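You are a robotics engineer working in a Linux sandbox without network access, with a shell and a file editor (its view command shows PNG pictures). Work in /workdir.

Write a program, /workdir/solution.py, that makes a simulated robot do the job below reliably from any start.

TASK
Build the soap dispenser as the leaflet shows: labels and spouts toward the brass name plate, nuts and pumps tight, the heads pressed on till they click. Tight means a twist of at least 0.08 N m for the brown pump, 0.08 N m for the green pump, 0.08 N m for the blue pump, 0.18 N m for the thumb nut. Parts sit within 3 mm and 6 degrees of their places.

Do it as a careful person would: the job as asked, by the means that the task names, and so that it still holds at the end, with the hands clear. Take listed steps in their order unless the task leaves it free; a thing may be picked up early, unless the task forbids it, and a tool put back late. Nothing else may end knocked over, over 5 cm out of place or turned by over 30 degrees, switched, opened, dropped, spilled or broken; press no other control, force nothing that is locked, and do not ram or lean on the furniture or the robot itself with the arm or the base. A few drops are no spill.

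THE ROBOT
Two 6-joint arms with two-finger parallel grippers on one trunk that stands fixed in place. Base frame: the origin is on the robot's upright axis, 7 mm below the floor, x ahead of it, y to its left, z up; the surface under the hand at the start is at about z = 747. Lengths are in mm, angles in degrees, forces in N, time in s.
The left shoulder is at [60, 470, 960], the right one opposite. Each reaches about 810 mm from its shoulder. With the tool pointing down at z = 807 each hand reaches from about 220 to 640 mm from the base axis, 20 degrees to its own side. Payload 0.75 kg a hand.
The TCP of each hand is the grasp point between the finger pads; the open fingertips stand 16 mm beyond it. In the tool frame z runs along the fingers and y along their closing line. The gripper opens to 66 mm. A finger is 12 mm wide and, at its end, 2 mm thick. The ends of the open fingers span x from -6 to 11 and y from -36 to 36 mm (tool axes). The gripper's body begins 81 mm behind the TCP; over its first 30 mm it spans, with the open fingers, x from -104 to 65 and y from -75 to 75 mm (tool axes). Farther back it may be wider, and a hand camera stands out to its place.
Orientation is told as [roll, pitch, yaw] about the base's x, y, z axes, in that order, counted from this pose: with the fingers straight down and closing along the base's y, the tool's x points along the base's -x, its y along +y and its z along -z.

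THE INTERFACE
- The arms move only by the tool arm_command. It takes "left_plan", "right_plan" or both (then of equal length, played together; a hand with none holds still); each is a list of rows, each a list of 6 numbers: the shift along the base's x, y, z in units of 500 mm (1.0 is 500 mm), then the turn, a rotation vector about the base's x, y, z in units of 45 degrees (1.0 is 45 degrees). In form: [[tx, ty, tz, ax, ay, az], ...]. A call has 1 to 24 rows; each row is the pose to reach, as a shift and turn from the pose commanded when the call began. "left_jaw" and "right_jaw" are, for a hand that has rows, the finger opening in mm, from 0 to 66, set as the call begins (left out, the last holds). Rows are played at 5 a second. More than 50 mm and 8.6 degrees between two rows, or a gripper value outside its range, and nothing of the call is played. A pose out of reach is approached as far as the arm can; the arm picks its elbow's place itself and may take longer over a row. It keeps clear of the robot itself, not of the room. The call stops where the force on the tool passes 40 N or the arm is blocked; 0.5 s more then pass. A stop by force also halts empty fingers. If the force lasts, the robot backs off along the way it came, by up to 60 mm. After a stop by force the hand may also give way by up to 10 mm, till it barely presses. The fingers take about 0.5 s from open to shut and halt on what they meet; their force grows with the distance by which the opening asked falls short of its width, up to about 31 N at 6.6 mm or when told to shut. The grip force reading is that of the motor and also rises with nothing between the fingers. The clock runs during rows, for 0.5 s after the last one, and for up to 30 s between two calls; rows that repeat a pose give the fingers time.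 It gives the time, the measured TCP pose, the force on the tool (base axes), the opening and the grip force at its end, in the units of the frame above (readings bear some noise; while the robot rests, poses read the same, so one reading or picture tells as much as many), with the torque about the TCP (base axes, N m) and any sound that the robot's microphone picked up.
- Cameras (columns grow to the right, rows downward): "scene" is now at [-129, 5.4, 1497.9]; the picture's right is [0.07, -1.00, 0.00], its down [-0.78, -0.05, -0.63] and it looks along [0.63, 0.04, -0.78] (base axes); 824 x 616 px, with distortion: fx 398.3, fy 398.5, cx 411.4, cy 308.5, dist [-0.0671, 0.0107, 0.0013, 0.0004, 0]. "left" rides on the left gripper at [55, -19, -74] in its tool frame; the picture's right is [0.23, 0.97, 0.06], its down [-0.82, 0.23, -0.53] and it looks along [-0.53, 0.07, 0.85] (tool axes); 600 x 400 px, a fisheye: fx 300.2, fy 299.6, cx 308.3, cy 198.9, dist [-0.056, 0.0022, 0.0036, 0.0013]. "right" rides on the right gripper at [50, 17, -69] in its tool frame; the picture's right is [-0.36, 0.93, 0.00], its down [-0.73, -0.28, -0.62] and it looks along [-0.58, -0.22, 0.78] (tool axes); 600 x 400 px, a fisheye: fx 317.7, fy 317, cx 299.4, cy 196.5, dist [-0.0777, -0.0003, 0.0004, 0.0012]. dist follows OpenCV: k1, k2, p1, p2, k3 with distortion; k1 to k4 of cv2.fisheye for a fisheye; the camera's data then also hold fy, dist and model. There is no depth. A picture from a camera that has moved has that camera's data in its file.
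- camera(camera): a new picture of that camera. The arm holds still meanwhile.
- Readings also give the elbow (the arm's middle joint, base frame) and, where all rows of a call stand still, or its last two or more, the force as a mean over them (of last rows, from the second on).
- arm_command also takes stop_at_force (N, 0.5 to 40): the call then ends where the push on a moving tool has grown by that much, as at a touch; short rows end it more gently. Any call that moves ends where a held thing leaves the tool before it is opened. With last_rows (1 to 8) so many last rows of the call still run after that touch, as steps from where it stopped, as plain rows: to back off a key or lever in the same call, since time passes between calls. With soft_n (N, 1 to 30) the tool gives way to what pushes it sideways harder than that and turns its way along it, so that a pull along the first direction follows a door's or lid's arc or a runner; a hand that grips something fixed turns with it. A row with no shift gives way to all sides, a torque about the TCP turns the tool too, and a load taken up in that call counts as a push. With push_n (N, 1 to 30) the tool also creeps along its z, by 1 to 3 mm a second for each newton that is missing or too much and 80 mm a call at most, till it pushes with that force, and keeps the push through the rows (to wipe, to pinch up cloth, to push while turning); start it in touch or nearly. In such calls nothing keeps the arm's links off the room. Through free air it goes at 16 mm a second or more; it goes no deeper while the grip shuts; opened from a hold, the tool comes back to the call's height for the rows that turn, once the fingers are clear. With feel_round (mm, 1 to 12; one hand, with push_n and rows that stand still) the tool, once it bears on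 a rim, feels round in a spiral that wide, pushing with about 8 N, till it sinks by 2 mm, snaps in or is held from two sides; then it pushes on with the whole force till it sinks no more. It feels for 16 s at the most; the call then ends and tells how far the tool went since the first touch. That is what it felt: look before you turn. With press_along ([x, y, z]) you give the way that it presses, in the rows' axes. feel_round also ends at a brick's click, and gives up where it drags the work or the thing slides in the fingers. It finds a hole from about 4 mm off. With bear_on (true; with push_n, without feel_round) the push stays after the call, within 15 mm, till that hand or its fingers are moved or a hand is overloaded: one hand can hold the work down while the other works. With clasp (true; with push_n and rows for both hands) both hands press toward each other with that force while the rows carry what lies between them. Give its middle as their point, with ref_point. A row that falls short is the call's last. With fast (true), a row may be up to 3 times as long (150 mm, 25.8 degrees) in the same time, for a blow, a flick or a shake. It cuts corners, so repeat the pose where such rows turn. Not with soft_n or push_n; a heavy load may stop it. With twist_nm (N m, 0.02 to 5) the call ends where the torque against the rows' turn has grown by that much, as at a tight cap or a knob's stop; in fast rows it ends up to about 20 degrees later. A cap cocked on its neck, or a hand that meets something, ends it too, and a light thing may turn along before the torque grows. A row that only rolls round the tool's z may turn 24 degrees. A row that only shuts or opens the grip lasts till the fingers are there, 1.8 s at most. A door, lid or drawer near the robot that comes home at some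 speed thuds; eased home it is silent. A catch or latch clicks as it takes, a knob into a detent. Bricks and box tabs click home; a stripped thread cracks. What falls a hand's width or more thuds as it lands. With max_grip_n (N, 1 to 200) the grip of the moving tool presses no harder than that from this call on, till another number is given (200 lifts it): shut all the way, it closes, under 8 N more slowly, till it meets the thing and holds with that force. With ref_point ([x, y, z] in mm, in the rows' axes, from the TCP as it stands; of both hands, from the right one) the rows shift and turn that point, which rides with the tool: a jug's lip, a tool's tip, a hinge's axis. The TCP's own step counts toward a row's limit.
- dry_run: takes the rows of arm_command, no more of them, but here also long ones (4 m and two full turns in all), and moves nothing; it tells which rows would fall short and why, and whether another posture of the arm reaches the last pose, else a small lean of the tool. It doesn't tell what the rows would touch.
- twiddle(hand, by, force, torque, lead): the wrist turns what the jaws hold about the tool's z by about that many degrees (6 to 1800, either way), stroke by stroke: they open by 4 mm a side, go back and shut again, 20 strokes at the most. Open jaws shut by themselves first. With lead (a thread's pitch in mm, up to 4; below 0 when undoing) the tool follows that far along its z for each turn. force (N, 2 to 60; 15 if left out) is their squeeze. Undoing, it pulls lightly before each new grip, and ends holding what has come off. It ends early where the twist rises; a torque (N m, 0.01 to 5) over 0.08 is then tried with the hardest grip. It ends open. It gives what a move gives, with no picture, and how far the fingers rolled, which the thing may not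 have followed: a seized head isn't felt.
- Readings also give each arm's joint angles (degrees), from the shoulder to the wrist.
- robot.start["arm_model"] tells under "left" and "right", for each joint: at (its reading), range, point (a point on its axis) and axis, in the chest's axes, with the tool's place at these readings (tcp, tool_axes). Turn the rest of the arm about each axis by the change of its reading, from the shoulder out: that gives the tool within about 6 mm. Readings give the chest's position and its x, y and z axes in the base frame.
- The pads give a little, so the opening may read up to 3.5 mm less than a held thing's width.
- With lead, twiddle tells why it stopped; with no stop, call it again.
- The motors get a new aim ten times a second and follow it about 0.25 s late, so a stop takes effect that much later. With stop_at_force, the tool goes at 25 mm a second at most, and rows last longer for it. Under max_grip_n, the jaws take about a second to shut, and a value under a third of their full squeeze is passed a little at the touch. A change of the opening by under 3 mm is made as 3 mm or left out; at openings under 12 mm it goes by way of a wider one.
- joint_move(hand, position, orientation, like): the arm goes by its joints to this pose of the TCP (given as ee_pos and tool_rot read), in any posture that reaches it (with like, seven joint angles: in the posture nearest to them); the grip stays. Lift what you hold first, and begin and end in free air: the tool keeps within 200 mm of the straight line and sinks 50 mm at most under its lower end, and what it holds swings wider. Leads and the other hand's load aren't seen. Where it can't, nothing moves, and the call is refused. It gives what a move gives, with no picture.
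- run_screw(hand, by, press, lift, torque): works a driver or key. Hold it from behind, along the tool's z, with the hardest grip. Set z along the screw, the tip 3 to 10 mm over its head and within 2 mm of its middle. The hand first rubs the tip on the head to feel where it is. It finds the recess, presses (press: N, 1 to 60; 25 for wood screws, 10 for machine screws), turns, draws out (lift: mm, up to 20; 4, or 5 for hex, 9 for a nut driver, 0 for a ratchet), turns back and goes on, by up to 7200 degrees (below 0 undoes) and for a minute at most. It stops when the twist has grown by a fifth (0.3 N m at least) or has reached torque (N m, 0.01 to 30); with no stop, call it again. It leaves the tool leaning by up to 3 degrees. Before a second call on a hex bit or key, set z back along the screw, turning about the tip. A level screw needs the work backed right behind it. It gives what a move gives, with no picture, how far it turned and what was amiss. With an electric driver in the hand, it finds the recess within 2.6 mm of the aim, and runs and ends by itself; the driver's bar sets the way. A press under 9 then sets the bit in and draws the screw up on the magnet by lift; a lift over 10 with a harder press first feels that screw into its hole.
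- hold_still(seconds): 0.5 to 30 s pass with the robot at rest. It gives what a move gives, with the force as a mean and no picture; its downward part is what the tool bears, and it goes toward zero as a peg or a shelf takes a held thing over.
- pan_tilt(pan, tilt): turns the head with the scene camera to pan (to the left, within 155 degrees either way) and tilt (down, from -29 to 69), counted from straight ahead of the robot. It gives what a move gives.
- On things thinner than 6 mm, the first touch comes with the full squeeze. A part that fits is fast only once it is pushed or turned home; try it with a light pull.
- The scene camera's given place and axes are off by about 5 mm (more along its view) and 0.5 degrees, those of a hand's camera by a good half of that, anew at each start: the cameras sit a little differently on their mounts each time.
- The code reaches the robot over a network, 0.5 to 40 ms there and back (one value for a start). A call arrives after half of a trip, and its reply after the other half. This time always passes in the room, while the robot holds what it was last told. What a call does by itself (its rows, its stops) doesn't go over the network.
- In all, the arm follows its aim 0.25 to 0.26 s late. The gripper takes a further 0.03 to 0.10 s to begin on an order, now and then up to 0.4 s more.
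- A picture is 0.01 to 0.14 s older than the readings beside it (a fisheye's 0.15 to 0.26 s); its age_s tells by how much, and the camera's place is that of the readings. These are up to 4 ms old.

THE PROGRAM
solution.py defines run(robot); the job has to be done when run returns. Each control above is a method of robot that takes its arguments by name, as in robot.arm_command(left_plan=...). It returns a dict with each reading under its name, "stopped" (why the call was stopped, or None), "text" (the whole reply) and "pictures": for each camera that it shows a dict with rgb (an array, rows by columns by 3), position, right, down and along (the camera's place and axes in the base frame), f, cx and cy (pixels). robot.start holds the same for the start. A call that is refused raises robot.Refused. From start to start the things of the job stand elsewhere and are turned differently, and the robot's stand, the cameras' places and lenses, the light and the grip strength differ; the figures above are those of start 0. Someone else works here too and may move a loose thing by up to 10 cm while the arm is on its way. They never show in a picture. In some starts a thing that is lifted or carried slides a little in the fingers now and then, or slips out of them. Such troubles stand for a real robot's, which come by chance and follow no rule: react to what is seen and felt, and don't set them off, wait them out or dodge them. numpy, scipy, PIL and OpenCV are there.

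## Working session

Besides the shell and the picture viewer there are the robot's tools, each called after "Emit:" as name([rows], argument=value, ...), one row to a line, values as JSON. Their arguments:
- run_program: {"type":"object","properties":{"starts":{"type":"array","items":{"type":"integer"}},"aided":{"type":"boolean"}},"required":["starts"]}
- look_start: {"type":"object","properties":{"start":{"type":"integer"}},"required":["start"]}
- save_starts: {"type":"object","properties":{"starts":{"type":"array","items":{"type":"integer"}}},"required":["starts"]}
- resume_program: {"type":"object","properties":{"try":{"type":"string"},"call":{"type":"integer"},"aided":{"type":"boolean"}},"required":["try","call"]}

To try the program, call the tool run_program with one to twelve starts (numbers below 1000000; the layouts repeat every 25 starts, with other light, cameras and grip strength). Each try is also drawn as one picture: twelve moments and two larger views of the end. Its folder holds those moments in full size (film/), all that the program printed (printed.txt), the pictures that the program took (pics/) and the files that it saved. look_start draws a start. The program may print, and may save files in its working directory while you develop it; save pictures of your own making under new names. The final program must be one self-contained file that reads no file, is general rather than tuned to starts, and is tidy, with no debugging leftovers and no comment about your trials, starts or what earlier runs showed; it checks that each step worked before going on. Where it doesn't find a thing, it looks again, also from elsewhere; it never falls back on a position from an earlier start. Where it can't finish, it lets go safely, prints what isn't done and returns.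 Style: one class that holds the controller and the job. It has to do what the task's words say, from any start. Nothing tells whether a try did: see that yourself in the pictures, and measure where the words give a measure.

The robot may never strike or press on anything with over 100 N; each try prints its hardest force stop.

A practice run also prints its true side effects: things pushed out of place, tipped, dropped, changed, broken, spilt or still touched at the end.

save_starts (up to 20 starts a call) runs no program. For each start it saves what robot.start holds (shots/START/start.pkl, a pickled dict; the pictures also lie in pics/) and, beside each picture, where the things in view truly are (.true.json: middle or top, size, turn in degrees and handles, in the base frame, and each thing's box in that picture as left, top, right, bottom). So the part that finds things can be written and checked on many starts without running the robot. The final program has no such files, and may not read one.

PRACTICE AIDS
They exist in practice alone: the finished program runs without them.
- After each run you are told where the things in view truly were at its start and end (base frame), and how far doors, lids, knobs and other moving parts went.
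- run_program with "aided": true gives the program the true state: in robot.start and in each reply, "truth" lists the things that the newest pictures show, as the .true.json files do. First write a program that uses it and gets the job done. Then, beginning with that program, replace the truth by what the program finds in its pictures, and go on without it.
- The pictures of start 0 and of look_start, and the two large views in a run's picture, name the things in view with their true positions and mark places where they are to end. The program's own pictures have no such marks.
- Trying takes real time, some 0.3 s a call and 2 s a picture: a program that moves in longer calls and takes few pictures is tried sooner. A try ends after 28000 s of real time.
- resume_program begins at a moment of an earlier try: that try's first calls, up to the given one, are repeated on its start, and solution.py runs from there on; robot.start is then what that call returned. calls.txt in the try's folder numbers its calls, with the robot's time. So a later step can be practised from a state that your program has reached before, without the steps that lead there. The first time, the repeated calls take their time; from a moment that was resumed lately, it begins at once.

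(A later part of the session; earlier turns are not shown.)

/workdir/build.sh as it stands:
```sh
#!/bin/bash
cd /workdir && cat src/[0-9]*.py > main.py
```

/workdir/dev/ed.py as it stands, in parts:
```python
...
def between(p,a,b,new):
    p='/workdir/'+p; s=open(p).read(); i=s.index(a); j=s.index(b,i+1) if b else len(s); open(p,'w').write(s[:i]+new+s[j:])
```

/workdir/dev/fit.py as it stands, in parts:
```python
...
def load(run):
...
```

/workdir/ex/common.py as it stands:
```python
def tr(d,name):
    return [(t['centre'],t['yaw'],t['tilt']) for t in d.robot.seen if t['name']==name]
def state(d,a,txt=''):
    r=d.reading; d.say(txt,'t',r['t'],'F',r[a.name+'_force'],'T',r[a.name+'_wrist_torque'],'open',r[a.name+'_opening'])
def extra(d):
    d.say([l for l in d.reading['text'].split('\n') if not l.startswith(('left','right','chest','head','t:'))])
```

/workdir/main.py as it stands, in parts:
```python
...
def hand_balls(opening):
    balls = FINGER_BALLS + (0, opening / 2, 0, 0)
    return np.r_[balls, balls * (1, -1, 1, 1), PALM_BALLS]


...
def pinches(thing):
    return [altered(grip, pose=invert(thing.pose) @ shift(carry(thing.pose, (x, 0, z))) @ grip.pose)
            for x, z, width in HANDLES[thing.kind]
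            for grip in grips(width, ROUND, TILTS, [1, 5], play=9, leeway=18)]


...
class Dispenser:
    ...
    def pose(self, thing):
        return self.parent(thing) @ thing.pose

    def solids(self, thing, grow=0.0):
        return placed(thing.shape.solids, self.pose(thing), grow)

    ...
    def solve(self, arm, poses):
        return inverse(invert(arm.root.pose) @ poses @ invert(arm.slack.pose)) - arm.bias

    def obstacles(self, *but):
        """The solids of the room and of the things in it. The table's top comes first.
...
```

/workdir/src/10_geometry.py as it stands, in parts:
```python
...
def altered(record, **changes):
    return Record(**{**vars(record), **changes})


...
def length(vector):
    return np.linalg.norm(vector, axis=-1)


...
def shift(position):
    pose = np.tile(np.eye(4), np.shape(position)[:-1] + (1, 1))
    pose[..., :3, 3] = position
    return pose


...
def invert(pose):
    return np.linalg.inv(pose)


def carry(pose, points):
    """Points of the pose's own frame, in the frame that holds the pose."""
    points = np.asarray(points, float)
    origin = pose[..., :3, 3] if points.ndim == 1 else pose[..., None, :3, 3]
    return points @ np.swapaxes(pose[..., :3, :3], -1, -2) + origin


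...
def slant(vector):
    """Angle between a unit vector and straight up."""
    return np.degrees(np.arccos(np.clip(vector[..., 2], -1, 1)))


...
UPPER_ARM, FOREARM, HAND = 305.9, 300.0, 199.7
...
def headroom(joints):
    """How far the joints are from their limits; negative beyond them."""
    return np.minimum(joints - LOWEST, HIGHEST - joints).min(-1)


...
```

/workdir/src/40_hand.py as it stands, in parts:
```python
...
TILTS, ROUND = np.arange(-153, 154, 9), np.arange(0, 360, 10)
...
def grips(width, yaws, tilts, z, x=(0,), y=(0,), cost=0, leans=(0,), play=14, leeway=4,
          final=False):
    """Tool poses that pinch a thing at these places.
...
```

View /workdir/v/a.png

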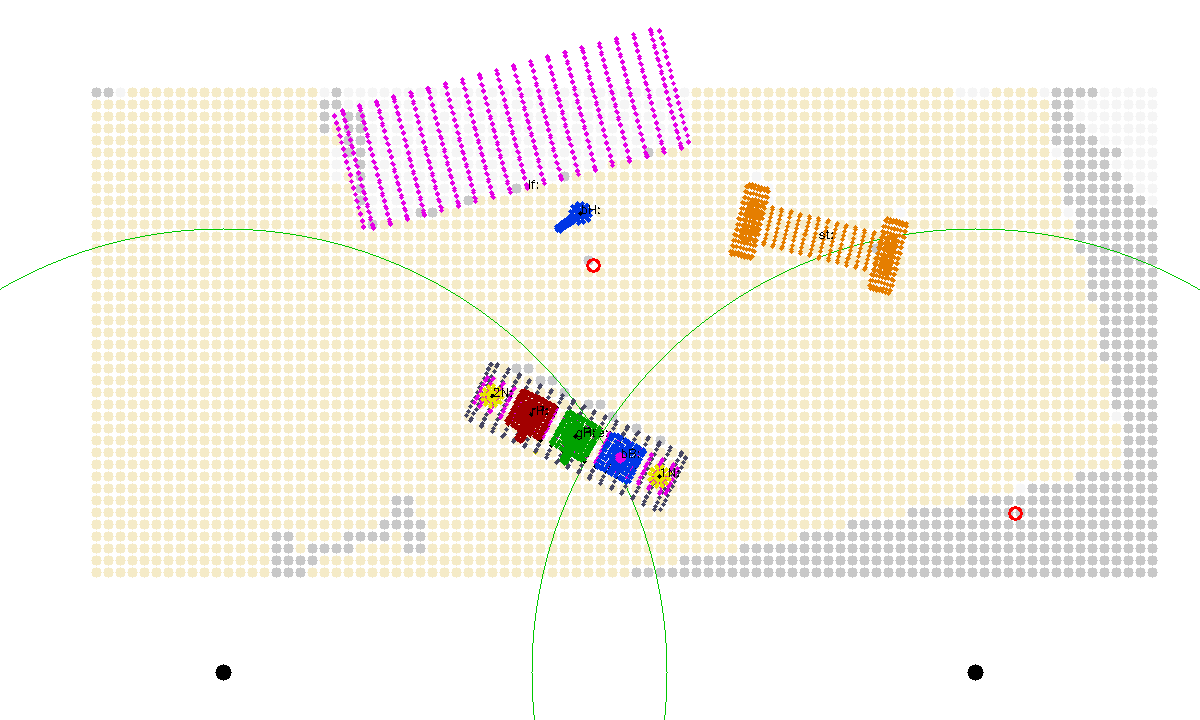

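```bash
cd /workdir; cat src/10_geometry.py | sed -n 95,180p; cat > dev/t60.py <<'E'
from dry import *
d,truth=load(sys.argv[1]); d.__class__=Dry; d.out=[]; d.looks=d.rows=d.moves=0
d.mishaps=3; t=[x for x in d.things if x.name==sys.argv[2]][0]
print(d.table.pose[:3,3], d.pose(t)[:3,3])
for a in d.arms:
  for nm,G in (('grips',t.grips),('pinch',pinches(t))):
    tools=d.pose(t)@np.array([g.pose for g in G])
    j=d.solve(a,tools); h=headroom(j); tilt=slant(-tools[:,:3,2])
    wr=tools[:,:3,3]-tools[:,:3,2]*HAND
    span=length(wr-a.root.pose[:3,3])
    room=np.array([d.room(a,j[i:i+1],hand_balls(G[i].jaw),np.r_[d.obstacles(t),d.solids(t)])[0] for i in range(len(G))])
    o=np.argsort(span)[:8]
    print(a.name,nm,a.root.pose[:3,3], (h>0).sum(), ((h>0)&(tilt<76)).sum(), ((h>0)&(tilt<76)&(room>0)).sum())
    for i in o: print('  span',round(span[i]),'tilt',round(tilt[i]),'head',round(h[i],1),'room',round(room[i],1),j[i].round())
E
cd dev; export OMP_NUM_THREADS=1; python t60.py 047_start135/trouble890.pkl 'blue head'
```

```text
    return np.degrees(np.arccos(np.clip(vector[..., 2], -1, 1)))


def grid(*axes):
    return np.stack(np.meshgrid(*axes, indexing="ij"), -1).reshape(-1, len(axes)).astype(float)


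# Arm kinematics, in the shoulder's frame. The joints are waist, shoulder, elbow, forearm roll,
# wrist bend and wrist roll; with all of them at zero the arm points straight up.

UPPER_ARM, FOREARM, HAND = 305.9, 300.0, 199.7
LOWEST = np.array([-120, -50, 17, -165, 16, -165])
HIGHEST = np.array([120, 80, 148, 165, 119, 165])
GIVE = np.array([0.3, 0.2, 0.2, 1.5, 1, 3])  # degrees for a newton metre


def forward(joints):
    """Elbow, wrist centre and tool pose."""
    waist, shoulder, elbow, roll, bend, spin = np.moveaxis(joints, -1, 0)
    upper = turn(Z, waist) @ turn(Y, shoulder) @ shift(Z * UPPER_ARM)
    fore = upper @ turn(Y, elbow) @ shift(Z * FOREARM)
    tool = fore @ turn(Z, roll) @ turn(Y, bend) @ turn(Z, spin) @ shift(Z * HAND)
    return upper[..., :3, 3], fore[..., :3, 3], tool


def inverse(tool):
    """Joints for a tool pose, with the elbow up and the wrist bent forward."""
    wrist = carry(tool, -Z * HAND)
    span = length(wrist)
    cosine = (span ** 2 - UPPER_ARM ** 2 - FOREARM ** 2) / (2 * UPPER_ARM * FOREARM)
    elbow = np.arccos(np.clip(cosine, -1, 0.996))
    inner = np.arctan2(FOREARM * np.sin(elbow), UPPER_ARM + FOREARM * np.cos(elbow))
    waist, elbow = heading(wrist), np.degrees(elbow)
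    shoulder = slant(unit(wrist)) - np.degrees(inner)
    hand = turn(Y, -shoulder - elbow) @ turn(Z, -waist) @ tool
    along, back = hand[..., :3, 2], hand[..., 2, :3] * (-1, 1, 1)
    return np.stack([waist, shoulder, elbow, heading(along), slant(along), heading(back)], -1)


def jacobian(joints):
    """The tool's step for a degree of each joint."""
    poses = forward(joints + 0.01 * np.eye(7, 6))[2]
    return np.array([gap(pose, poses[6]) for pose in poses[:6]]).T / 0.01


def headroom(joints):
    """How far the joints are from their limits; negative beyond them."""
    return np.minimum(joints - LOWEST, HIGHEST - joints).min(-1)


def through(corners):
    """A path through these postures, in steps that each fit into one row."""
    path = [corners[0]]
    for start, end in zip(corners, corners[1:]):
        poses = forward(np.linspace(start, end, 5))[2]
        steps = np.array([gap(*pair) for pair in zip(poses[1:], poses)]).reshape(4, 2, 3)
        count = int(np.ceil(4 * np.max(length(steps) / (38, 6.5))))
        path += list(np.linspace(start, end, count + 1)[1:])
    return np.array(path + [corners[-1]])


def refined(path, times):
    """The same path in so many times as many steps."""
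    steps = np.linspace(path[:-1], path[1:], times, endpoint=False, axis=1)
    return np.concatenate([*steps, path[-1:]])


def friction(joints):
    """Half the dead band of each joint's drive, and the lead that makes up for its sag."""
    elbow, wrist, tool = forward(joints)
    spans = np.array([elbow, wrist - elbow, tool[:3, 3] - wrist]) @ turn(Z, joints[0])[:3, 0]
    upper, lower = np.array([[18.6, 11.25, 3.5], [0, 11.25, 3.5]]) @ spans / 1000
    band = np.array([0.14, 0.05 + 0.11 * abs(upper), 0.22, 0.15, 0.15, 0.06])
    return band, np.array([0, -0.14 * upper, -0.2 * lower, 0, 0, 0])


def give(joints, force):
    """How far the joints have to be aimed ahead for the tool to push with this force."""
    return GIVE * np.degrees(force @ jacobian(joints)[:3]) / 1000


def commanded(joints, lag):
    """The pose that has to be commanded for the joints to trail it by this lag."""
    return forward(joints + lag + friction(joints)[1])[2]


[  0.     0.   734.85] [633.54  24.57 733.95]
left grips [ 51.92 471.27 959.8 ] 0 0 0
  span 553 tilt 72 head -5.6 room -76.0 [-39.  82.  48. 171.  22.   9.]
  span 553 tilt 72 head -5.1 room -28.3 [ -39.   81.   48.  170.   22. -170.]
  span 554 tilt 72 head -5.6 room -79.0 [-39.  82.  48. 171.  22.   9.]
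  span 554 tilt 72 head -5.1 room -31.3 [ -39.   82.   48.  170.   22. -170.]
  span 555 tilt 81 head -8.0 room -44.0 [ -39.   85.   47.  173.   33. -173.]
  span 555 tilt 72 head -2.1 room -75.2 [ -35.   82.   47. -156.   23.  -18.]
  span 555 tilt 72 head -1.6 room -27.8 [ -35.   82.   47. -156.   22.  163.]
  span 556 tilt 81 head -8.0 room -47.0 [ -39.   86.   47.  173.   33. -173.]
left pinch [ 51.92 471.27 959.8 ] 0 0 0
  span 553 tilt 72 head -7.8 room -72.5 [ -37.   81.   48. -173.   21.   -6.]
  span 553 tilt 72 head -9.4 room -24.9 [ -37.   81.   48. -173.   21.  174.]
  span 554 tilt 72 head -7.8 room -76.5 [ -37.   82.   48. -173.   21.   -6.]
  span 554 tilt 72 head -9.5 room -28.9 [ -37.   81.   48. -173.   21.  175.]
  span 554 tilt 81 head -11.9 room -40.7 [ -37.   85.   48. -176.   33.  177.]
  span 555 tilt 72 head -1.7 room -72.5 [-41.  82.  47. 153.  22.  21.]
  span 555 tilt 72 head -1.2 room -24.9 [ -41.   81.   47.  152.   22. -157.]
  span 555 tilt 81 head -10.4 room -95.4 [ -37.   85.   47. -175.   33.   -3.]
right grips [  55.38 -465.48  960.19] 0 0 0
  span 579 tilt 74 head -8.2 room -77.9 [ 37.  88.  34. 153.  20.  25.]
  span 579 tilt 74 head -7.5 room -27.6 [  37.   87.   34.  152.   19. -154.]
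  span 580 tilt 74 head -8.7 room -80.9 [ 37.  89.  34. 152.  20.  25.]
  span 580 tilt 74 head -8.1 room -30.6 [  37.   88.   34.  152.   19. -154.]
  span 581 tilt 83 head -11.5 room -43.1 [  37.   92.   33.  162.   30. -164.]
  span 582 tilt 65 head -6.0 room -53.9 [ 37.  86.  32. 112.  10.  65.]
  span 582 tilt 83 head -12.1 room -46.1 [  37.   92.   32.  162.   30. -164.]
  span 583 tilt 83 head -12.7 room -100.3 [ 37.  93.  32. 162.  30.  16.]
right pinch [  55.38 -465.48  960.19] 0 0 0
  span 576 tilt 72 head -11.3 room -73.3 [  39.   87.   36. -176.   16.   -2.]
  span 576 tilt 72 head -13.1 room -24.4 [  39.   86.   36. -176.   15.  178.]
  span 577 tilt 72 head -11.3 room -77.3 [  39.   87.   36. -176.   16.   -2.]
  span 577 tilt 81 head -13.6 room -40.1 [  39.   90.   36. -177.   27.  179.]
  span 577 tilt 72 head -13.1 room -28.4 [  39.   87.   35. -176.   16.  178.]
  span 578 tilt 81 head -11.7 room -96.1 [  39.   91.   35. -177.   28.   -1.]
  span 578 tilt 81 head -13.6 room -44.1 [  39.   90.   35. -177.   27.  179.]
  span 580 tilt 81 head -11.7 room -100.1 [  39.   91.   34. -177.   28.   -1.]
```

```bash
cd /workdir; python - <<'E'
import pickle,pprint
s=pickle.load(open('runs/047_start135/start.pkl','rb'))
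pprint.pprint(s['arm_model']['left'])
E
grep -n "def surveyed" -A25 dev/util.py; cat dev/dry.py | head -120
```

```text
{'at': [54.98, 30.54, 0.01, 64.79, 0.06, 85.55, 54.5],
 'axis': [[0.0, 0.0, -1.0],
          [0.819, 0.5738, 0.0],
          [0.0, 0.0, 0.0],
          [0.819, 0.5738, 0.0],
          [-0.5713, 0.8154, 0.0928],
          [0.8189, 0.5739, -0.001],
          [0.0096, -0.012, 0.9999]],
 'point': [[60.0, 470.0, -48.0],
           [60.0, 470.0, 0.0],
           [60.0, 470.0, 0.0],
           [176.9, 303.2, 228.1],
           [291.2, 140.1, 209.6],
           [348.3, 58.5, 200.3],
           [347.3, 59.8, 95.6]],
 'range': [[-175.0, 175.0],
           [-104.0, 70.0],
           [0.0, 0.0],
           [2.0, 178.0],
           [-175.0, 175.0],
           [-105.0, 126.0],
           [-175.0, 175.0]],
 'slides': [False, False, False, False, False, False, False],
 'tcp': [346.5, 60.9, 0.6],
 'tool_axes': [[-0.9999, 0.0074, 0.0089],
               [0.0075, 0.9999, 0.0119],
               [-0.0088, 0.012, -0.9999]]}
119:def surveyed(i):
120-    d,truth=load(sorted(glob.glob(f'/workdir/runs/*_start{i}/survey.pkl'))[-1])
121-    for t in d.things: t.trust=.7
122-    for a in d.arms: vars(a).setdefault('stiction',np.ones(6))
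123-    return d
from util import *
import traceback
class Dry(Dispenser):
    def note(s,w,*a):
        if w=='move': s.out.append(f"{short(a[0])}{a[1].name[0]}{a[2]:.1f}"); s.moves+=1
        if w=='site': s.out.append(f'site{a[0]:.0f}{a[1][:2].astype(int)}{a[2]:.1f}')
        if w=='trouble': s.out.append('TROUBLE('+str(sys.exc_info()[1])+')')
    def look(s,arm=None):
        s.looks+=1
        for t in s.things: t.fit=t.trust=.8
    def play(s,arm,path,jaw=None,force=None,**o):
        arm.joints=np.array(path[-1]); s.rows+=len(path)+3.5
        if force is not None and force[2]<-16 and s.current.kind=="head": s.current.fast=True
        if jaw is not None: s.reading[arm.name+'_opening']=jaw
        return False
    def roll(s,arm,angle,*a,**o): arm.joints=np.r_[arm.joints[:5],min(angle,160)]; return True
    def jaw(s,arm,o): s.reading[arm.name+'_opening']=o or arm.grip.width-1
    def twist(s,arm): return .4
    def seated(s,t): return True
if __name__=='__main__':
  import io,contextlib
  for i in map(int,sys.argv[2:]):
    d=surveyed(i); d.__class__=Dry; d.out=[]; d.looks=d.rows=d.moves=0; d.robot=Record(Refused=KeyError); d.random=np.random.default_rng(int(sys.argv[1])); t0=time.time()
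    for t in [d.base]+d.bottles: t.votes[0]+=1000
    with contextlib.redirect_stdout(io.StringIO()):
        try: d.build()
        except Exception: d.out.append(traceback.format_exc())
    print(i,'OK' if all(t.done for t in d.parts) else 'FAIL',f'cpu {time.time()-t0:.0f} moves {d.moves} rows {d.rows:.0f}',' '.join(d.out)[:420],flush=True)
    topmap(d,f'/tmp/top{i}.png')
```

```bash
cd /workdir; cat drop.sh; cat dev/drop.py 2>/dev/null | head -80; grep -n "def make_head" -A14 src/20_shapes.py
```

```text
#!/bin/bash
cd /workdir; ./build.sh; export OMP_NUM_THREADS=1 OPENBLAS_NUM_THREADS=1; cd dev
python drop.py $1 $2 $(seq 0 2 ${3:-24}) > /tmp/a.txt 2>&1 &  python drop.py $1 $2 $(seq 1 2 ${3:-24}) > /tmp/b.txt 2>&1; wait; cat /tmp/a.txt /tmp/b.txt | sort -n > /tmp/$1.txt
awk '{k=$3" "$4; n[k]++; if(/FAIL/) f[k]++} END{for(k in n) print k, f[k]+0"/"n[k]}' /tmp/$1.txt | sort
from dry import *
import io,contextlib,copy
# drop.py mode kinds layouts.. : can a part be mounted from a random place and rest?
mode,kinds=sys.argv[1],sys.argv[2].split(',')
for i in map(int,sys.argv[3:]):
    f=f'/tmp/states{i}.pkl'
    if not os.path.exists(f):
        d=surveyed(i); d.__class__=Dry; d.out=[]; d.looks=d.rows=d.moves=0; d.robot=Record(Refused=KeyError); S={}
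        for t in [d.base]+d.bottles: t.votes[0]+=1000
        d.attempt(d.place_base)
        for p in d.parts: S[p.name]=pickle.dumps(vars(d)); d.attempt(d.install,p)
        pickle.dump(S,open(f,'wb'))
    S=pickle.load(open(f,'rb'))
    for j,name in enumerate(S):
        if kind_of(name) not in kinds: continue
        d=Dry.__new__(Dry); vars(d).update(pickle.loads(S[name])); upgrade(d); d.out=[]; d.moves=0; rnd=np.random.default_rng(100*i+j)
        t=[t for t in d.parts if t.name==name][0]; others=d.obstacles(t)[1:]; edge=d.table_edge()
        for _ in range(999):
            k=rnd.integers(len(t.rests)) if mode=='drop' else 0
            if mode=='drop': P=d.table.pose@shift((d.base.pose[:3,3]+rnd.normal(0,110,3))*(1,1,0))@turn(Z,rnd.uniform(0,360))@t.rests[k]
            else: P=nudge(t.pose,np.r_[turn(Z,rnd.uniform(0,360))[:3,0]*rnd.uniform(30,100),0,0,rnd.uniform(-30,30)])
            pts=hull(t,P)[:,:3]
            if clearance(others,pts).min()>1 and clearance(edge,pts).max()<0 and pts[:,0].min()>170: break
        t.pose=P; t0=time.time()
        with contextlib.redirect_stdout(io.StringIO()):
            for d.mishaps in range(2):
                try: d.install(t); break
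                except (RuntimeError,ValueError) as e: d.out.append(str(e))
        print(i,name,k,P[:2,3].round(),int(heading(P[:3,2])),'OK' if t.done else 'FAIL',d.moves,f'cpu {time.time()-t0:.0f}',' '.join(d.out)[:120],flush=True)
209:def make_head(paint):
210-    return join(knob(0.6, 20, 12.5, 1.8, 0, paint), bore(4.3),
211-                block((-3.9, -35.8, 12.3), (3.9, -11.5, 19.7), paint, 1.5, SILHOUETTE))
212-
213-
214-def make_nut():
215-    return join(knob(1.2, 16, 13, 1.5, 0.3, BRASS), bore(3.3))
216-
217-
218-def make_stand():
219-    parts = [block((-95, -24, 102.2), (95, 24, 110), WOOD)]
220-    for x in (-89, 89):
221-        parts += [block((x - 5.7, -24, 11), (x + 5.7, 24, 102.2), WOOD),
222-                  block((x - 14, -45, 0), (x + 14, 45, 11.3), WOOD)]
223-    return join(*parts, *[rim((x, 0, 110), 8.3, kind=OPENING) for x in (-60, 0, 60)])
```

```bash
cd /workdir; ./lq 047_start131 0 420 | cut -c1-170 | grep -v " seek \| odd " | head -150
```

```text
[8] jump leaflet [36.69 -3.87 9.36 1.21 1.01 0.52 0.91]
[43] site 116.0 [-60. 90. 0.] 2.4 646.1
[43] move brown pump right 13.8 [ 395. -135. 755.42] 32 45.6 [-40.72 -40.13 55.96]
[50] gripped brown pump 30.5 [-0.75 0.59 -0.61 -0.27 0.23 -0.53]
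[63] move pump stand right 3.7 [ 425. -435. 739.72] 48 0.1 [ 0. 0. 70.]
[74] gripped pump stand 47.5 [0.78 0.06 0.2 0.07 0.09 0.04]
[78] jump blue pump [222.15 1.84 -15.7 0.83 -0.03 -0.1 4.2 ]
[88] move blue pump right 5.7 [ 425. -240. 755.42] 32 20.6 [ 0. 0. 70.]
[92] jump blue pump [50.93 -3.11 -1.59 -2.11 -0.72 0.87 -0.38]
[94] gripped blue pump 30.0 [ 0.6 0.4 1.71 -0.11 0.18 0.04]
[98] jump blue pump [81.4 1.82 3.6 5.55 3.51 -3.11 0.88]
[107] move pump stand right 0.9 [ 563.56 -269.51 739.82] 48 9.0 [ 0. 0. 70.]
[115] gripped pump stand 47.5 [-0.51 -0.24 -0.17 0.03 -0.22 -0.23]
[117] arm_command stopped: stopped in row 6 (right hand): the held thing left the tool
Trouble: the right arm was stopped: stopped in row 6 (right hand): the held thing left the tool
[117] TROUBLE swing < glide < pick < relay < restore_stand < clear_way < place_base
[121] site 116.0 [-60. 90. 0.] 2.4 646.3
[121] move pump stand right 1.2 [ 563.56 -269.51 739.82] 48 9.0 [ 0. 0. 70.]
[129] gripped pump stand 47.5 [ 1.71 -0.32 0.72 0.07 0.45 0.17]
[146] move base right 1.1 [465.75 100.98 740.32] 14 9.2 [ 0. 0. 70.]
[157] gripped base 13.5 [-0.07 0.51 -1.13 -0.06 0.24 0.21]
[163] site 116.0 [-30. 30. 0.] 1.9 601.6
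[163] move base right 0.9 [445.22 123.5 740.28] 14 9.3 [ 0. 0. 70.]
[173] gripped base 13.5 [ 0.58 -0.01 0.19 0.02 -0.01 -0.1 ]
[179] site 116.0 [0. 0. 0.] 0.1 568.7
[183] BEGIN brown bottle t 354.1
[189] jump brown bottle [26.62 -0.54 -1.42 0.64 -2.16 0.64 -0.49]
[189] move brown bottle left 0.7 [464.29 181.09 752.65] 46 9.2 [ 0. 0. 70.]
[199] gripped brown bottle 47.0 [-0.95 0.04 -0.86 -0.18 -0.48 0.27]
[203] jump brown bottle [25.3 2.73 -0.64 2.64 -0.19 -2.28 0.17]
[209] slid brown bottle 6.4
[209] jump brown bottle [43.49 -0.96 -3.14 -4.33 -2.58 0.04 0.91]
[209] line [ 4.5 13.83] [-0.83 -4.42 37.33 -2.17 1.15 0.47]
[209] truly [ 0.91 0.39 35.76 3. 0.23]
[211] slid brown bottle 4.0
[211] line [3.51 3.61] [-2.65 2.3 27.11 -0.1 0.64 0.05]
[211] truly [-1.56 -3.36 25.76 0. 0.25]
[213] slid brown bottle 3.9
[213] line [2.15 2.63] [-2.07 0.6 26.13 0.05 -0.1 0.3 ]
[213] truly [ 0.19 -2.39 25.77 1. 0.26]
[215] line [1.43 2.89] [-0.29 1.4 26.39 0.16 -0.49 0.22]
[215] truly [-0.8 -0.65 26.76 1. 0.26]
[217] line [1.22 3.64] [-0.12 -1.22 27.14 -0.07 -0.53 -0.16]
[217] truly [ 0.95 0.33 26.76 1. -0.74]
[219] line [1.8 3.69] [ 0.46 -1.74 27.19 -0.13 -0.65 -0.25]
[219] truly [ 0.95 0.33 26.76 1. -0.74]
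[221] line [1.46 3.79] [-1.05 -1.02 27.29 -0.15 -0.25 -0.11]
[221] truly [ 0.56 -1.04 27.77 1. 0.26]
[223] line [1.29 3.85] [-1.29 0.09 27.35 -0.01 0.01 0.13]
[223] truly [-0.31 -1.54 26.76 0. 0.26]
[225] line [1.48 3.99] [ 1.24 0.82 27.49 -0.12 -0.38 0.09]
[225] truly [-2.16 -0.29 27.75 1. 0.27]
[228] sunk [ 1.07 -7.38] [-0.57 -0.91 16.12 -0.23 0.02 0.26] [1.9, 0.1, 3.0]
[228] truly [ 0.12 -0.2 15.76 1. 0.27]
[232] seated brown bottle [ 0.38 -0.33 1.12 -0.15 -0.38 0.71] 70 84
[232] truly [-0.69 -0.63 -0.24 0. -0.8 ]
[232] BEGIN green bottle t 444.5
[235] move green bottle left 0.9 [434.42 127.62 752.18] 46 0.2 [ 0. 0. 70.]
[243] gripped green bottle 46.8 [-0.6 -0.32 -0.25 0.07 -0.34 -0.12]
[245] arm_command stopped: stopped in row 5 (left hand): the held thing left the tool
Trouble: the left arm was stopped: stopped in row 5 (left hand): the held thing left the tool
[245] TROUBLE swing < glide < pick < fetch < mount < install
[252] move green bottle left 5.9 [515. 390. 762.8] 46 5.9 [ 0. 0. 70.]
[256] jump green bottle [47.21 0.57 -0.81 -1.61 5.97 -2.65 -0.16]
Trouble: the left arm was stopped: None
[259] TROUBLE swing < glide < settle < grasp < pick < relay < set_aside < fetch < mount < install
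[270] move blue bottle left 2.1 [515. 375. 739.69] 21 8.8 [ 0. 0. 70.]
[279] gripped blue bottle 20.2 [ 0.14 -1.32 -0.4 0.16 0.11 0.17]
[283] jump blue bottle [25.4 1.47 -1.31 3.43 -1.3 -1.37 -0.7 ]
[293] move green bottle left 7.5 [440. 390. 762.85] 46 10.4 [ 0. 0. 70.]
Trouble: the left arm was stopped: None
[299] TROUBLE swing < glide < settle < grasp < pick < relay < set_aside < fetch < mount < install
[306] move green bottle left 6.6 [470. 435. 762.88] 46 10.1 [ 0. 0. 70.]
[314] gripped green bottle 47.0 [ 0.28 -0.83 -1.85 0.1 -0.18 0.04]
[320] slid green bottle 5.1
[327] jump green bottle [37.53 3.31 0.53 0.95 1.99 -1.2 0.15]
[327] move green bottle left 5.9 [434.22 126.73 752.22] 46 51.1 [ 0. 0. 70.]
[329] jump green bottle [23.97 0.22 1.28 1.78 -1.75 1.01 -0.14]
[329] jump leaflet [76.98 0.18 -2.95 0.64 1.86 0.13 1.43]
[331] jump base [23.67 -0.34 0.02 -0.12 1.33 0.25 -0.13]
[334] gripped green bottle 47.0 [-2.26 -0.71 -1. 0.21 -0.34 0.26]
[342] slid green bottle 2.4
[344] slid green bottle 3.2
[344] line [ 6.86 18. ] [ 5.43 4.19 41.5 3.18 -2.15 0.32]
[344] truly [-0.7 3.15 43. 2. 0.44]
[346] line [0.7 7.68] [ 0.4 0.58 31.18 0.28 -0.16 0.1 ]
[346] truly [ 1.66 1.02 33. 2. -0.54]
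[348] line [1.15 1.63] [-1.12 0.27 25.13 0.21 0.28 -0.16]
[348] truly [ 2.17 0.14 27. 2. -0.56]
[350] line [0.39 1.62] [-0.06 -0.39 25.12 0.11 0.17 -0.1 ]
[350] truly [ 2.54 1.51 28. 2. -0.57]
[352] sunk [ 1.4 -2.86] [ 0.3 -1.37 20.64 -0.75 0.32 0.22] [0.7, 1.3, 9.8]
[352] truly [ 2.06 2.37 23. 3. 0.43]
[353] pulled [-0.61 -0.59 7.89 -0.11 0.26 -0.04] [0.7, -0.5, -5.3]
[354] line [2.08 5.01] [-0.64 -1.98 28.51 -0.88 0.59 0.21]
[354] truly [ 2.54 1.51 31. 3. 0.45]
[356] line [0.9 3.09] [ 0.39 -0.81 26.59 -0.42 0.22 0.35]
[356] truly [ 2.54 1.5 29. 2. 0.44]
[358] line [0.24 1.67] [-0.17 -0.18 25.17 -0.16 -0.15 -0.36]
[358] truly [ 2.16 0.14 28. 2. -0.56]
[360] sunk [ 1.09 -2.65] [-1.09 -0.08 20.85 -0.42 0.3 0.11] [3.0, 1.0, 12.3]
[360] truly [ 2.17 0.14 24. 2. 0.44]
[361] pulled [-1.54 0.79 7.69 0.29 0.14 -0.3 ] [-0.3, -1.2, -6.2]
[362] line [2.29 4.93] [-2.79 1.19 28.43 -0.13 0.45 -0.2 ]
[362] truly [ 2.27 -2.09 31.01 2. -0.57]
[364] line [1.02 2.18] [-0.12 -0.32 25.68 0.1 -0.32 -0.13]
[364] truly [ 3.04 0.63 28. 1. -0.57]
[366] line [ 2.47 -0.83] [-3.27 0.84 22.67 0.34 0.23 -0.11]
[366] truly [ 3.64 -2.48 25.01 2. -0.57]
[368] line [ 1.53 -0.88] [-2.66 -0.24 22.62 0.34 0.17 -0.09]
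[368] truly [ 4.02 -1.12 25.01 2. -0.57]
[370] line [ 0.95 -1.27] [-0.39 -0.98 22.23 0.2 -0.21 0.2 ]
[370] truly [ 3.04 0.62 25. 1. 0.42]
[372] line [ 1.3 -1.83] [-0.92 -1.67 21.67 -0.11 -0.21 0.07]
[372] truly [ 3.91 1.11 24.01 2. 0.42]
[374] line [ 1.89 -1.47] [-3.01 -0.61 22.03 -0.03 0.19 -0.15]
[374] truly [ 4.02 -1.12 25.01 2. -0.58]
[376] line [ 0.39 -0.72] [-1.02 -0.77 22.78 0.03 0.09 0.02]
[376] truly [ 3.04 0.62 26. 2. 0.42]
[378] sunk [ 1.85 -2.64] [ 0.93 -1.6 20.86 -0.38 -0.08 0.46] [-0.4, 1.8, 6.7]
[378] truly [ 2.06 2.36 24. 2. 0.42]
[379] pulled [-0.64 1.28 7.69 0.41 0.18 -0.26] [1.0, -1.5, -5.9]
[380] line [1.04 4.86] [ 0.11 0.18 28.36 0.02 0.06 0.2 ]
[380] truly [ 1.67 1. 31. 2. 0.41]
[382] line [1.63 3.73] [ 2.59 1.11 27.23 -0.27 -0.35 -0.11]
[382] truly [-0.18 2.25 30. 2. -0.59]
[384] line [1.42 0.43] [ 0.28 1.9 23.93 -0.04 0.22 0.14]
[384] truly [-0.06 0.02 26. 2. 0.41]
[386] line [ 1.43 -0.17] [ 0.15 1.82 23.33 0.07 0.17 0.18]
[386] truly [-0.06 0.02 26. 2. 0.41]
[388] line [ 0.83 -0.42] [ 0.49 1.32 23.08 0.24 -0.15 -0.29]
[388] truly [ 0.81 0.51 26. 1. -0.59]
[390] line [ 0.3 -1.14] [ 1.19 0.43 22.36 0.12 -0.18 -0.12]
[390] truly [ 1.19 1.87 25. 1. -0.59]
[392] sunk [ 1.68 -2.64] [ 1.61 -0.5 20.86 -0.25 0.55 1.07] [-9.5, 6.2, 12.2]
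[392] truly [ 1.57 3.23 24. 2. 1.41]
[393] pulled [ 0.45 -0.1 7.41 0.38 0.38 0.01] [0.3, -2.0, -5.7]
[394] line [4.22 4.61] [ 1.64 0.09 28.11 0.07 0.89 1.07]
[394] truly [ 0.2 3.61 31. 2. 1.41]
[396] line [2.32 1.55] [-0.82 -1.55 25.05 0.2 0.2 0.22]
[396] truly [ 3.91 1.11 28.01 2. 0.41]
[398] line [1.35 0.15] [-3.84 0.44 23.65 0.3 0.14 -0.07]
[398] truly [ 3.64 -2.49 26.01 2. 0.41]
[400] line [1.17 0.47] [-3.5 0.69 23.97 0.27 0.09 -0.19]
[400] truly [ 3.64 -2.49 27.01 1. -0.59]
[402] line [0.42 1.87] [-2.5 -0.46 25.37 -0.23 0.12 0.08]
[402] truly [ 4.02 -1.13 28.01 2. 0.41]
[404] sunk [ 0.68 -2.52] [-0.23 -0.64 20.98 -0.27 -0.31 0. ] [0.3, 0.4, 5.4]
[404] truly [ 3.04 0.62 24. 2. 0.41]
[405] pulled [-0.01 0.12 10.92 -0.14 -0.25 0.03] [1.4, -0.7, -5.0]
```

```bash
cd /workdir; ./lq 047_start129 300 440 | cut -c1-170 | grep -v " seek \| odd " | head -130
```

```text
[311] line [ 1.58 23.84] [ 0.24 1.07 50.29 -0.01 -0.04 -0.48]
[311] truly [ 1.15 0.35 49.5 0. -0.14]
[313] line [ 1.82 12.84] [ 1.37 -0.83 39.31 0.15 0.01 0.27]
[313] truly [ 1.71 -1.78 38.5 1. 0.86]
[315] line [2.08 2.86] [-0.93 1.59 29.02 -0.21 0.28 0.23]
[315] truly [ 0.15 0.64 28.5 1. 0.87]
[317] line [1.65 2.74] [-1.52 0.34 29.17 -0.27 -0.13 -0.17]
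[317] truly [-0.28 -1.31 28.5 0. 0.87]
[319] line [0.48 2.74] [ 0.2 0.17 28.86 -0.26 -0.41 -0.27]
[319] truly [ 0.69 -1.53 28.5 0. -0.13]
[321] sunk [ 0.74 -6.2 ] [ 0.62 0.34 20.23 -0.27 0. -0.08] [0.2, -1.0, 1.2]
[321] truly [-0.03 -0.31 20.5 0. 0.83]
[322] line [1.2 5.61] [ 1.07 0.38 19.75 -0.37 0.1 -0.13]
[322] truly [-0.06 -0.31 20.5 0. 0.84]
[324] line [0.54 3.16] [-0.43 -0.26 17.42 -0.21 -0.17 -0.05]
[324] truly [-1.27 -1.07 17.5 0. 0.85]
[326] sunk [ 0.79 -0.18] [-0.52 -0.47 13.99 -0.26 -0.22 0.07] [-4.6, 6.4, 11.1]
[326] truly [-2.26 -0.86 13.5 0. 0.87]
[327] pulled [-1.47 1.94 5.73 0.58 0.21 0.04] [0.7, -0.7, -6.9]
[328] line [2.25 5.25] [-1.47 1.63 19.73 0.3 0.05 -0.03]
[328] truly [-2.82 1.28 19.5 1. 0.83]
[330] line [1.81 1. ] [-0.99 1.34 15.22 0.55 0.26 -0.08]
[330] truly [-1.85 1.08 15.5 1. 0.8 ]
[332] line [1.29 1.01] [-0.54 0.94 15.45 0.27 0.09 0.11]
[332] truly [-2.07 0.1 15.5 1. 0.79]
[334] line [0.81 1.86] [-0.26 0.34 16.11 0.2 -0.08 0.2 ]
[334] truly [-1.11 -0.12 16.5 1. 0.78]
[336] sunk [ 2.86 -0.3 ] [ 1.15 -2.28 13.67 -0.39 -0.35 0.15] [-0.5, -0.5, 9.2]
[336] truly [-0.78 -3.26 13.49 0. 0.8 ]
[337] pulled [0.4 0.35 5.79 0.17 0.22 0.16] [0.2, -1.1, -7.0]
[338] line [3.12 5.05] [ 1.68 -1.92 19.36 -0.24 -0.15 0.32]
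[338] truly [ 0.39 -2.51 19.49 0. 0.8 ]
[340] line [2.78 3.19] [ 2.75 -0.98 17.27 -0.53 -0.33 0.34]
[340] truly [ 1.57 -1.75 17.5 0. 0.82]
[342] line [1.42 2.94] [ 1.07 1.09 17.34 -0.04 -0.06 -0.4 ]
[342] truly [ 1. 0.41 17.5 1. 0.81]
[344] line [2.04 2.85] [ 0.44 -0.49 17.2 -0.21 -0.12 -0.51]
[344] truly [-0.41 -1.34 17.5 0. -0.19]
[346] line [1.27 3.19] [ 0.17 0.86 17.26 -0. 0.22 0.2 ]
[346] truly [ 0. 0.61 17.5 1. 0.81]
[348] line [0.78 3.18] [ 0.99 0.11 17.55 -0.26 0.01 0.2 ]
[348] truly [ 0.76 -0.57 17.5 1. 0.81]
[350] slid lock bar 2.2
[350] sunk [ 2.41 -1.07] [ 2.05 -0.79 10.45 -0.76 1.34 0.16] [-0.2, 0.0, 2.2]
[350] truly [ 0.55 -1.53 10.5 2. 0.82]
[351] pulled [-0.24 1.76 9.85 0.42 0.07 -0.13] [1.0, -1.8, -6.9]
[352] line [3.12 8.61] [ 1.61 0.94 20.17 -0.32 1.42 0.02]
[352] truly [ 0.95 0.39 20.5 2. 0.81]
[354] line [1.58 6.03] [-0.68 -1.6 20.5 -0.17 -0.02 -0.04]
[354] truly [-2.62 -1.91 20.49 0. 0.81]
[356] line [0.56 3.72] [-0.94 -0.57 18.07 -0.1 0.06 -0.05]
[356] truly [-2.4 -0.92 18.49 0. 0.81]
[358] sunk [ 1.04 -0.65] [-0.47 -0.86 13.68 -0.25 -0.14 0.04] [2.8, -3.2, 12.3]
[358] truly [-2.39 -0.91 13.49 0. 0.82]
[359] pulled [-1.17 1.67 5.81 0.46 0.29 0.06] [1.1, -0.6, -6.5]
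[360] line [3.87 4.77] [-1.61 1.28 18.97 0.23 0.2 0.03]
[360] truly [-3.16 0.26 19.5 1. 0.8 ]
[362] line [1.32 1.22] [ 0.99 1.37 15.67 0.25 0.03 -0.01]
[362] truly [-0.02 0.62 15.5 1. 0.79]
[364] line [1.09 2.14] [ 2.33 -0.11 16.07 -0.11 -0.31 0.03]
[364] truly [ 1.51 -1.76 16.5 0. 0.79]
[366] line [0.96 2.14] [ 2.5 0.05 16.03 -0.21 -0.35 0.02]
[366] truly [ 1.72 -0.78 15.5 0. 0.79]
[368] line [0.56 1.51] [ 2.55 0.47 15.43 -0.14 -0.32 0. ]
[368] truly [ 1.71 -0.78 15.5 0. 0.79]
[370] slid lock bar 3.6
[370] sunk [ 3.23 -0.42] [ 1.89 2.4 10.31 0.56 -1.78 -0.1 ] [-1.5, 3.0, 2.7]
[370] truly [ 1.17 1.4 10.51 2. 0.78]
[371] pulled [-1.11 2.02 11.03 0.46 0.28 0.49] [2.6, -3.0, -7.1]
[372] jump base [22.45 0.28 -0.59 -0.11 -0.94 -0.09 0.45]
[372] line [5.48 9.66] [ 0.99 2.92 20.71 1.29 -1.46 -0.2 ]
[372] truly [ 0.63 3.51 21.51 2. 0.17]
[374] line [3.48 6.29] [-0.65 1.05 20.71 -0.13 0.01 0.5 ]
[374] truly [-1.77 2. 20.5 0. 1.33]
[376] line [3.25 2.09] [-1.12 1.43 16. 0.2 0.34 0.23]
[376] truly [-2.95 1.25 16.5 1. 1.33]
[378] line [1.51 2.46] [-1.22 -0.23 16.67 -0.09 0.12 0.15]
[378] truly [-4.36 -0.48 16.49 1. 1.42]
[380] line [0.64 2.45] [-1.59 -0.8 16.87 -0.08 0.02 0. ]
[380] truly [-4.57 -1.47 17.49 1. 0.48]
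[382] sunk [ 2.72 -0.52] [-0.52 -2.27 13.93 -0.27 -0.08 -0.21] [1.4, -0.8, 12.6]
[382] truly [-3.79 -2.66 13.49 0. 0.55]
[383] pulled [-0.17 -0.65 7.89 0.47 0.26 -0.04] [1.0, -1.2, -6.0]
Trouble: the lock bar won't go in
[383] TROUBLE mount < install
[398] move lock bar left 1.9 [346.14 47.24 854.31] 40 0.1 [ 0. 0. 70.]
[410] gripped lock bar 39.3 [ 0.55 0.03 0.15 -0.04 -0.29 -0.05]
[423] line [ 1.03 13.72] [-0.18 0.24 38.82 -0. 1.32 -0.7 ]
[423] truly [-1.3 -0.19 38.5 1. -0.06]
[425] line [1.44 6. ] [ 0.37 1.1 32.11 -0.17 0.33 0.29]
[425] truly [-0.1 0.6 32.5 0. 0.95]
[427] line [1.56 2.37] [-0.32 1.37 28.41 0.19 -0.4 -0.14]
[427] truly [-1.07 0.83 28.5 1. 0.94]
[429] line [1.69 1.25] [-0.79 1.4 27.38 0.19 -0.31 -0.08]
[429] truly [-1.07 0.84 27.5 0. 0.93]
[431] line [1.12 0.54] [ 0.2 0.88 26.88 -0.15 -0.19 0.22]
[431] truly [-0.3 -0.34 26.5 0. 0.93]
[433] line [0.59 0.51] [ 0.24 -0.39 26.7 -0.4 -0.37 0.12]
[433] truly [-0.51 -1.32 26.5 1. 0.93]
[435] sunk [ 0.89 -7.32] [-0.26 -0.62 19.04 -0.01 0.12 -0.23] [-1.9, 3.5, 0.6]
[435] truly [-1.46 -1.1 18.49 0. -0.08]
[436] line [1.18 4.85] [-0.17 -0.69 19.04 0.01 0.16 -0.24]
[436] truly [-1.46 -1.1 18.49 0. -0.08]
[438] line [1.93 3.65] [ 1.34 -1.03 17.86 -0.31 0.08 -0.15]
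[438] truly [-0.49 -1.31 17.5 0. -0.07]
[440] line [1.58 3.23] [ 1.47 -0.09 17.55 -0.06 -0.11 -0.15]
[440] truly [-0.28 -0.33 17.5 0. 0.95]
```

```bash
cd /workdir; ./e <<'E'
between('src/40_hand.py','# Where a part that no grip suits','# How each thing can rest','''# Where a part that no grip suits can still be pinched askew: x, y, z and the greatest width
HANDLES = dict(bottle=[(0, 0, 20, 52), (0, 0, 108, 28)], nut=[(0, 0, 8, 30)],
               bar=[(x, 0, 3, 48) for x in (-110, 0, 110)], head=[(0, 0, 10, 30), (0, -30, 15, 14)],
               pump=[(0, 0, 9, 36), (0, 0, -45, 17), (0, 0, -88, 17)])


def pinches(thing):
    return [altered(grip, pose=invert(thing.pose) @ shift(carry(thing.pose, place)) @ grip.pose)
            for *place, width in HANDLES[thing.kind]
            for grip in grips(width, ROUND, TILTS, [1, 5], play=9, leeway=18)]


''')
E
sed -n 1,94p src/10_geometry.py; sed -n 68,82p src/40_hand.py; ./build.sh; cd dev; export OMP_NUM_THREADS=1; python t60.py 047_start135/trouble890.pkl 'blue head' | grep -v span;  python t50.py 047_start135/trouble890.pkl 'blue head' | tail -3
```

```text
"""Builds the soap dispenser: bottles, lock bar, thumb nuts, pumps and heads.

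The parts are found by colour and fitted by their edges. One Kalman filter holds their poses
together with the errors of the arms and cameras, and every picture refines it. Each part is
looked at before it is gripped, in the hand, and in its place.

Lengths are in mm and angles in degrees. A pose is a 4x4 matrix, a step is a shift and a
rotation vector. Most helpers also take stacks of them.
"""
from copy import copy
from functools import reduce
from types import SimpleNamespace as Record

import cv2
import numpy as np
from scipy.spatial import ConvexHull
from scipy.spatial.transform import Rotation

X, Y, Z = np.eye(3)
ROOM = np.eye(4)
DOWN = np.diag([-1.0, 1.0, -1.0, 1.0])


def without(things, others):
    return [thing for thing in things if thing.name not in [other.name for other in others]]


def altered(record, **changes):
    return Record(**{**vars(record), **changes})


# Geometry

def length(vector):
    return np.linalg.norm(vector, axis=-1)


def unit(vector):
    return vector / np.maximum(length(vector), 1e-9)[..., None]


def shift(position):
    pose = np.tile(np.eye(4), np.shape(position)[:-1] + (1, 1))
    pose[..., :3, 3] = position
    return pose


def turn(axis, angle=1.0):
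    vector = np.radians(axis * np.asarray(angle, float)[..., None])
    size = length(vector)[..., None, None]
    skew = np.cross(np.eye(3), unit(vector)[..., None, :])
    pose = shift(0 * vector)
    pose[..., :3, :3] += np.sin(size) * skew + (1 - np.cos(size)) * skew @ skew
    return pose


def invert(pose):
    return np.linalg.inv(pose)


def carry(pose, points):
    """Points of the pose's own frame, in the frame that holds the pose."""
    points = np.asarray(points, float)
    origin = pose[..., :3, 3] if points.ndim == 1 else pose[..., None, :3, 3]
    return points @ np.swapaxes(pose[..., :3, :3], -1, -2) + origin


def nudge(pose, step):
    step = np.asarray(step, float)
    moved = turn(step[..., 3:]) @ pose
    moved[..., :3, 3] = pose[..., :3, 3] + step[..., :3]
    return moved


def gap(goal, pose):
    """The step that nudges the pose to the goal."""
    rotation = Rotation.from_matrix(goal[:3, :3] @ pose[:3, :3].T)
    return np.r_[goal[:3, 3] - pose[:3, 3], rotation.as_rotvec(degrees=True)]


def leverage(parent, pose, pivot):
    """Turns a step of a pose within its parent into a step about a pivot in the room."""
    axes = parent[:3, :3]
    matrix = np.kron(np.eye(2), axes)
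    matrix[:3, 3:] = np.radians(np.cross(axes.T, pivot - carry(parent, pose[:3, 3]))).T
    return matrix


def heading(vector):
    return np.degrees(np.arctan2(vector[..., 1], vector[..., 0]))


def slant(vector):
    """Angle between a unit vector and straight up."""
    bar=grips(40, across(0), UPRIGHT, [2.5, 6], final=True)
    + grips(40, across(0), (-18, 0, 18), [4.5], (0, -20, 20), cost=3, leans=(-7, 0, 7), play=8,
            final=True)
    + grips(40, across(0), STEEP, [6], (0, -30, 30)),
    nut=grips(26, ROUND, UPRIGHT[2:], [8], final=True) + grips(26, ROUND, TILTS, [8, 11, 5])
    + grips(16, ROUND, [9], [8], cost=1, leans=(-90, 90)),
    pump=grips(32, across(20), (-70, -60, -50, -40, 40, 50, 60, 70), [9], final=True)
    + grips(32, across(20), TILTS, [9]) + grips(8, across(10), TILTS, [31], cost=3),
    head=grips(25, across(30, 90), UPRIGHT[2:], [9], final=True)
    + grips(25, across(50, 90), TILTS, [10, 13])
    + grips(48, (-14, 14, 166, 194), TILTS, [15, 12], y=[-11.5], cost=2)
    + grips(20, ROUND, [9], [10], cost=2, leans=(-90, 90)))

# Where a part that no grip suits can still be pinched askew: x, y, z and the greatest width
HANDLES = dict(bottle=[(0, 0, 20, 52), (0, 0, 108, 28)], nut=[(0, 0, 8, 30)],
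[  0.     0.   734.85] [633.54  24.57 733.95]
left grips [ 51.92 471.27 959.8 ] 0 0 0
left pinch [ 51.92 471.27 959.8 ] 76 76 27
right grips [  55.38 -465.48  960.19] 0 0 0
right pinch [  55.38 -465.48  960.19] 0 0 0
spots 1647
relay None
tug 12.780138854806854
```

```bash
cd /workdir; cat mk.sh ex/job.py; ./mk.sh ex/job.py /workdir/runs/047_start135/trouble884.pkl
```

```text
#!/bin/bash
# mk.sh experiment.py [checkpoint.pkl]
cd /workdir && ./build.sh && { sed '/^def run(robot):/,$d' main.py; cat dev/wrap.py; echo "RESUME = '$2'"; cat ex/common.py $1; } > solution.py && python -m py_compile solution.py
[ -n "$2" ] && python -c "import pickle;print('call',pickle.load(open('$2','rb'))[0])"
true
def experiment(d):
    d.build()
    if d.robot.truth: d.verdict()
call 884
```

Emit:
resume_program(try="047_start135", call=884, aided=true)

```text
start 135: the program ran to its end; ended at 1518 s after 84 calls; force stops 0; side effects: none; picture: runs/048_start135/film.png
truly, at the start (base frame, mm): dispenser base middle [439.0, -3.0, 798.0], turned -114.0 degrees; brown bottle middle [325.0, 539.0, 798.0], turned 49.0 degrees; green bottle middle [428.0, 308.0, 798.0], turned -149.0 degrees; blue bottle middle [527.0, 260.0, 798.0], turned -101.0 degrees; lock bar middle [237.0, 299.0, 754.0], turned -79.0 degrees; brown pump middle [603.0, 152.0, 753.0], turned -128.0 degrees; brown pump head middle [468.0, -281.0, 747.0], turned -4.0 degrees; green pump middle [457.0, -175.0, 753.0], turned 39.0 degrees; green pump head middle [423.0, -373.0, 747.0], turned 156.0 degrees; blue pump middle [356.0, -284.0, 753.0], turned 80.0 degrees; blue pump head middle [577.0, 5.0, 747.0], turned -160.0 degrees; thumb nut middle [568.0, -114.0, 745.0], turned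 -45.0 degrees; thumb nut middle [310.0, -127.0, 745.0], turned -13.0 degrees; bar rest middle [238.0, 304.0, 744.0], turned -73.0 degrees; pump stand middle [605.0, -283.0, 792.0], turned -105.0 degrees; leaflet middle [765.0, 104.0, 870.0], turned -76.0 degrees
truly, at the end (base frame, mm): dispenser base middle [362.0, 24.0, 798.0], turned -116.0 degrees; brown bottle middle [390.0, 80.0, 810.0], turned -118.0 degrees; green bottle middle [362.0, 24.0, 810.0], turned -119.0 degrees; blue bottle middle [335.0, -31.0, 810.0], turned -117.0 degrees; lock bar middle [362.0, 23.0, 847.0], turned 64.0 degrees; brown pump middle [390.0, 80.0, 826.0], turned 57.0 degrees; brown pump head middle [379.0, 85.0, 893.0], turned -116.0 degrees; green pump middle [362.0, 24.0, 826.0], turned -38.0 degrees; green pump head middle [351.0, 29.0, 893.0], turned -116.0 degrees; blue pump middle [335.0, -31.0, 826.0], turned 163.0 degrees; blue pump head middle [324.0, -26.0, 893.0], turned -116.0 degrees; thumb nut middle [413.0, 128.0, 858.0], turned -4.0 degrees; thumb nut middle [310.0, -80.0, 858.0], turned -150.0 degrees; bar rest middle [238.0, 304.0, 744.0], turned -73.0 degrees
```

```bash
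cd /workdir; rm -f /tmp/states*.pkl; time ./drop.sh move head,nut,bottle,bar 24; grep FAIL /tmp/move.txt | cut -c1-200
```

```text
bar 0 0/25
bottle 0 0/75
head 0 0/75
nut 0 1/50
5 second nut 0 [646.  17.] 10 FAIL 0 cpu 12 the second nut can't be moved the second nut can't be moved
real	4m47.104s
user	8m32.383s
sys	0m20.653s
```

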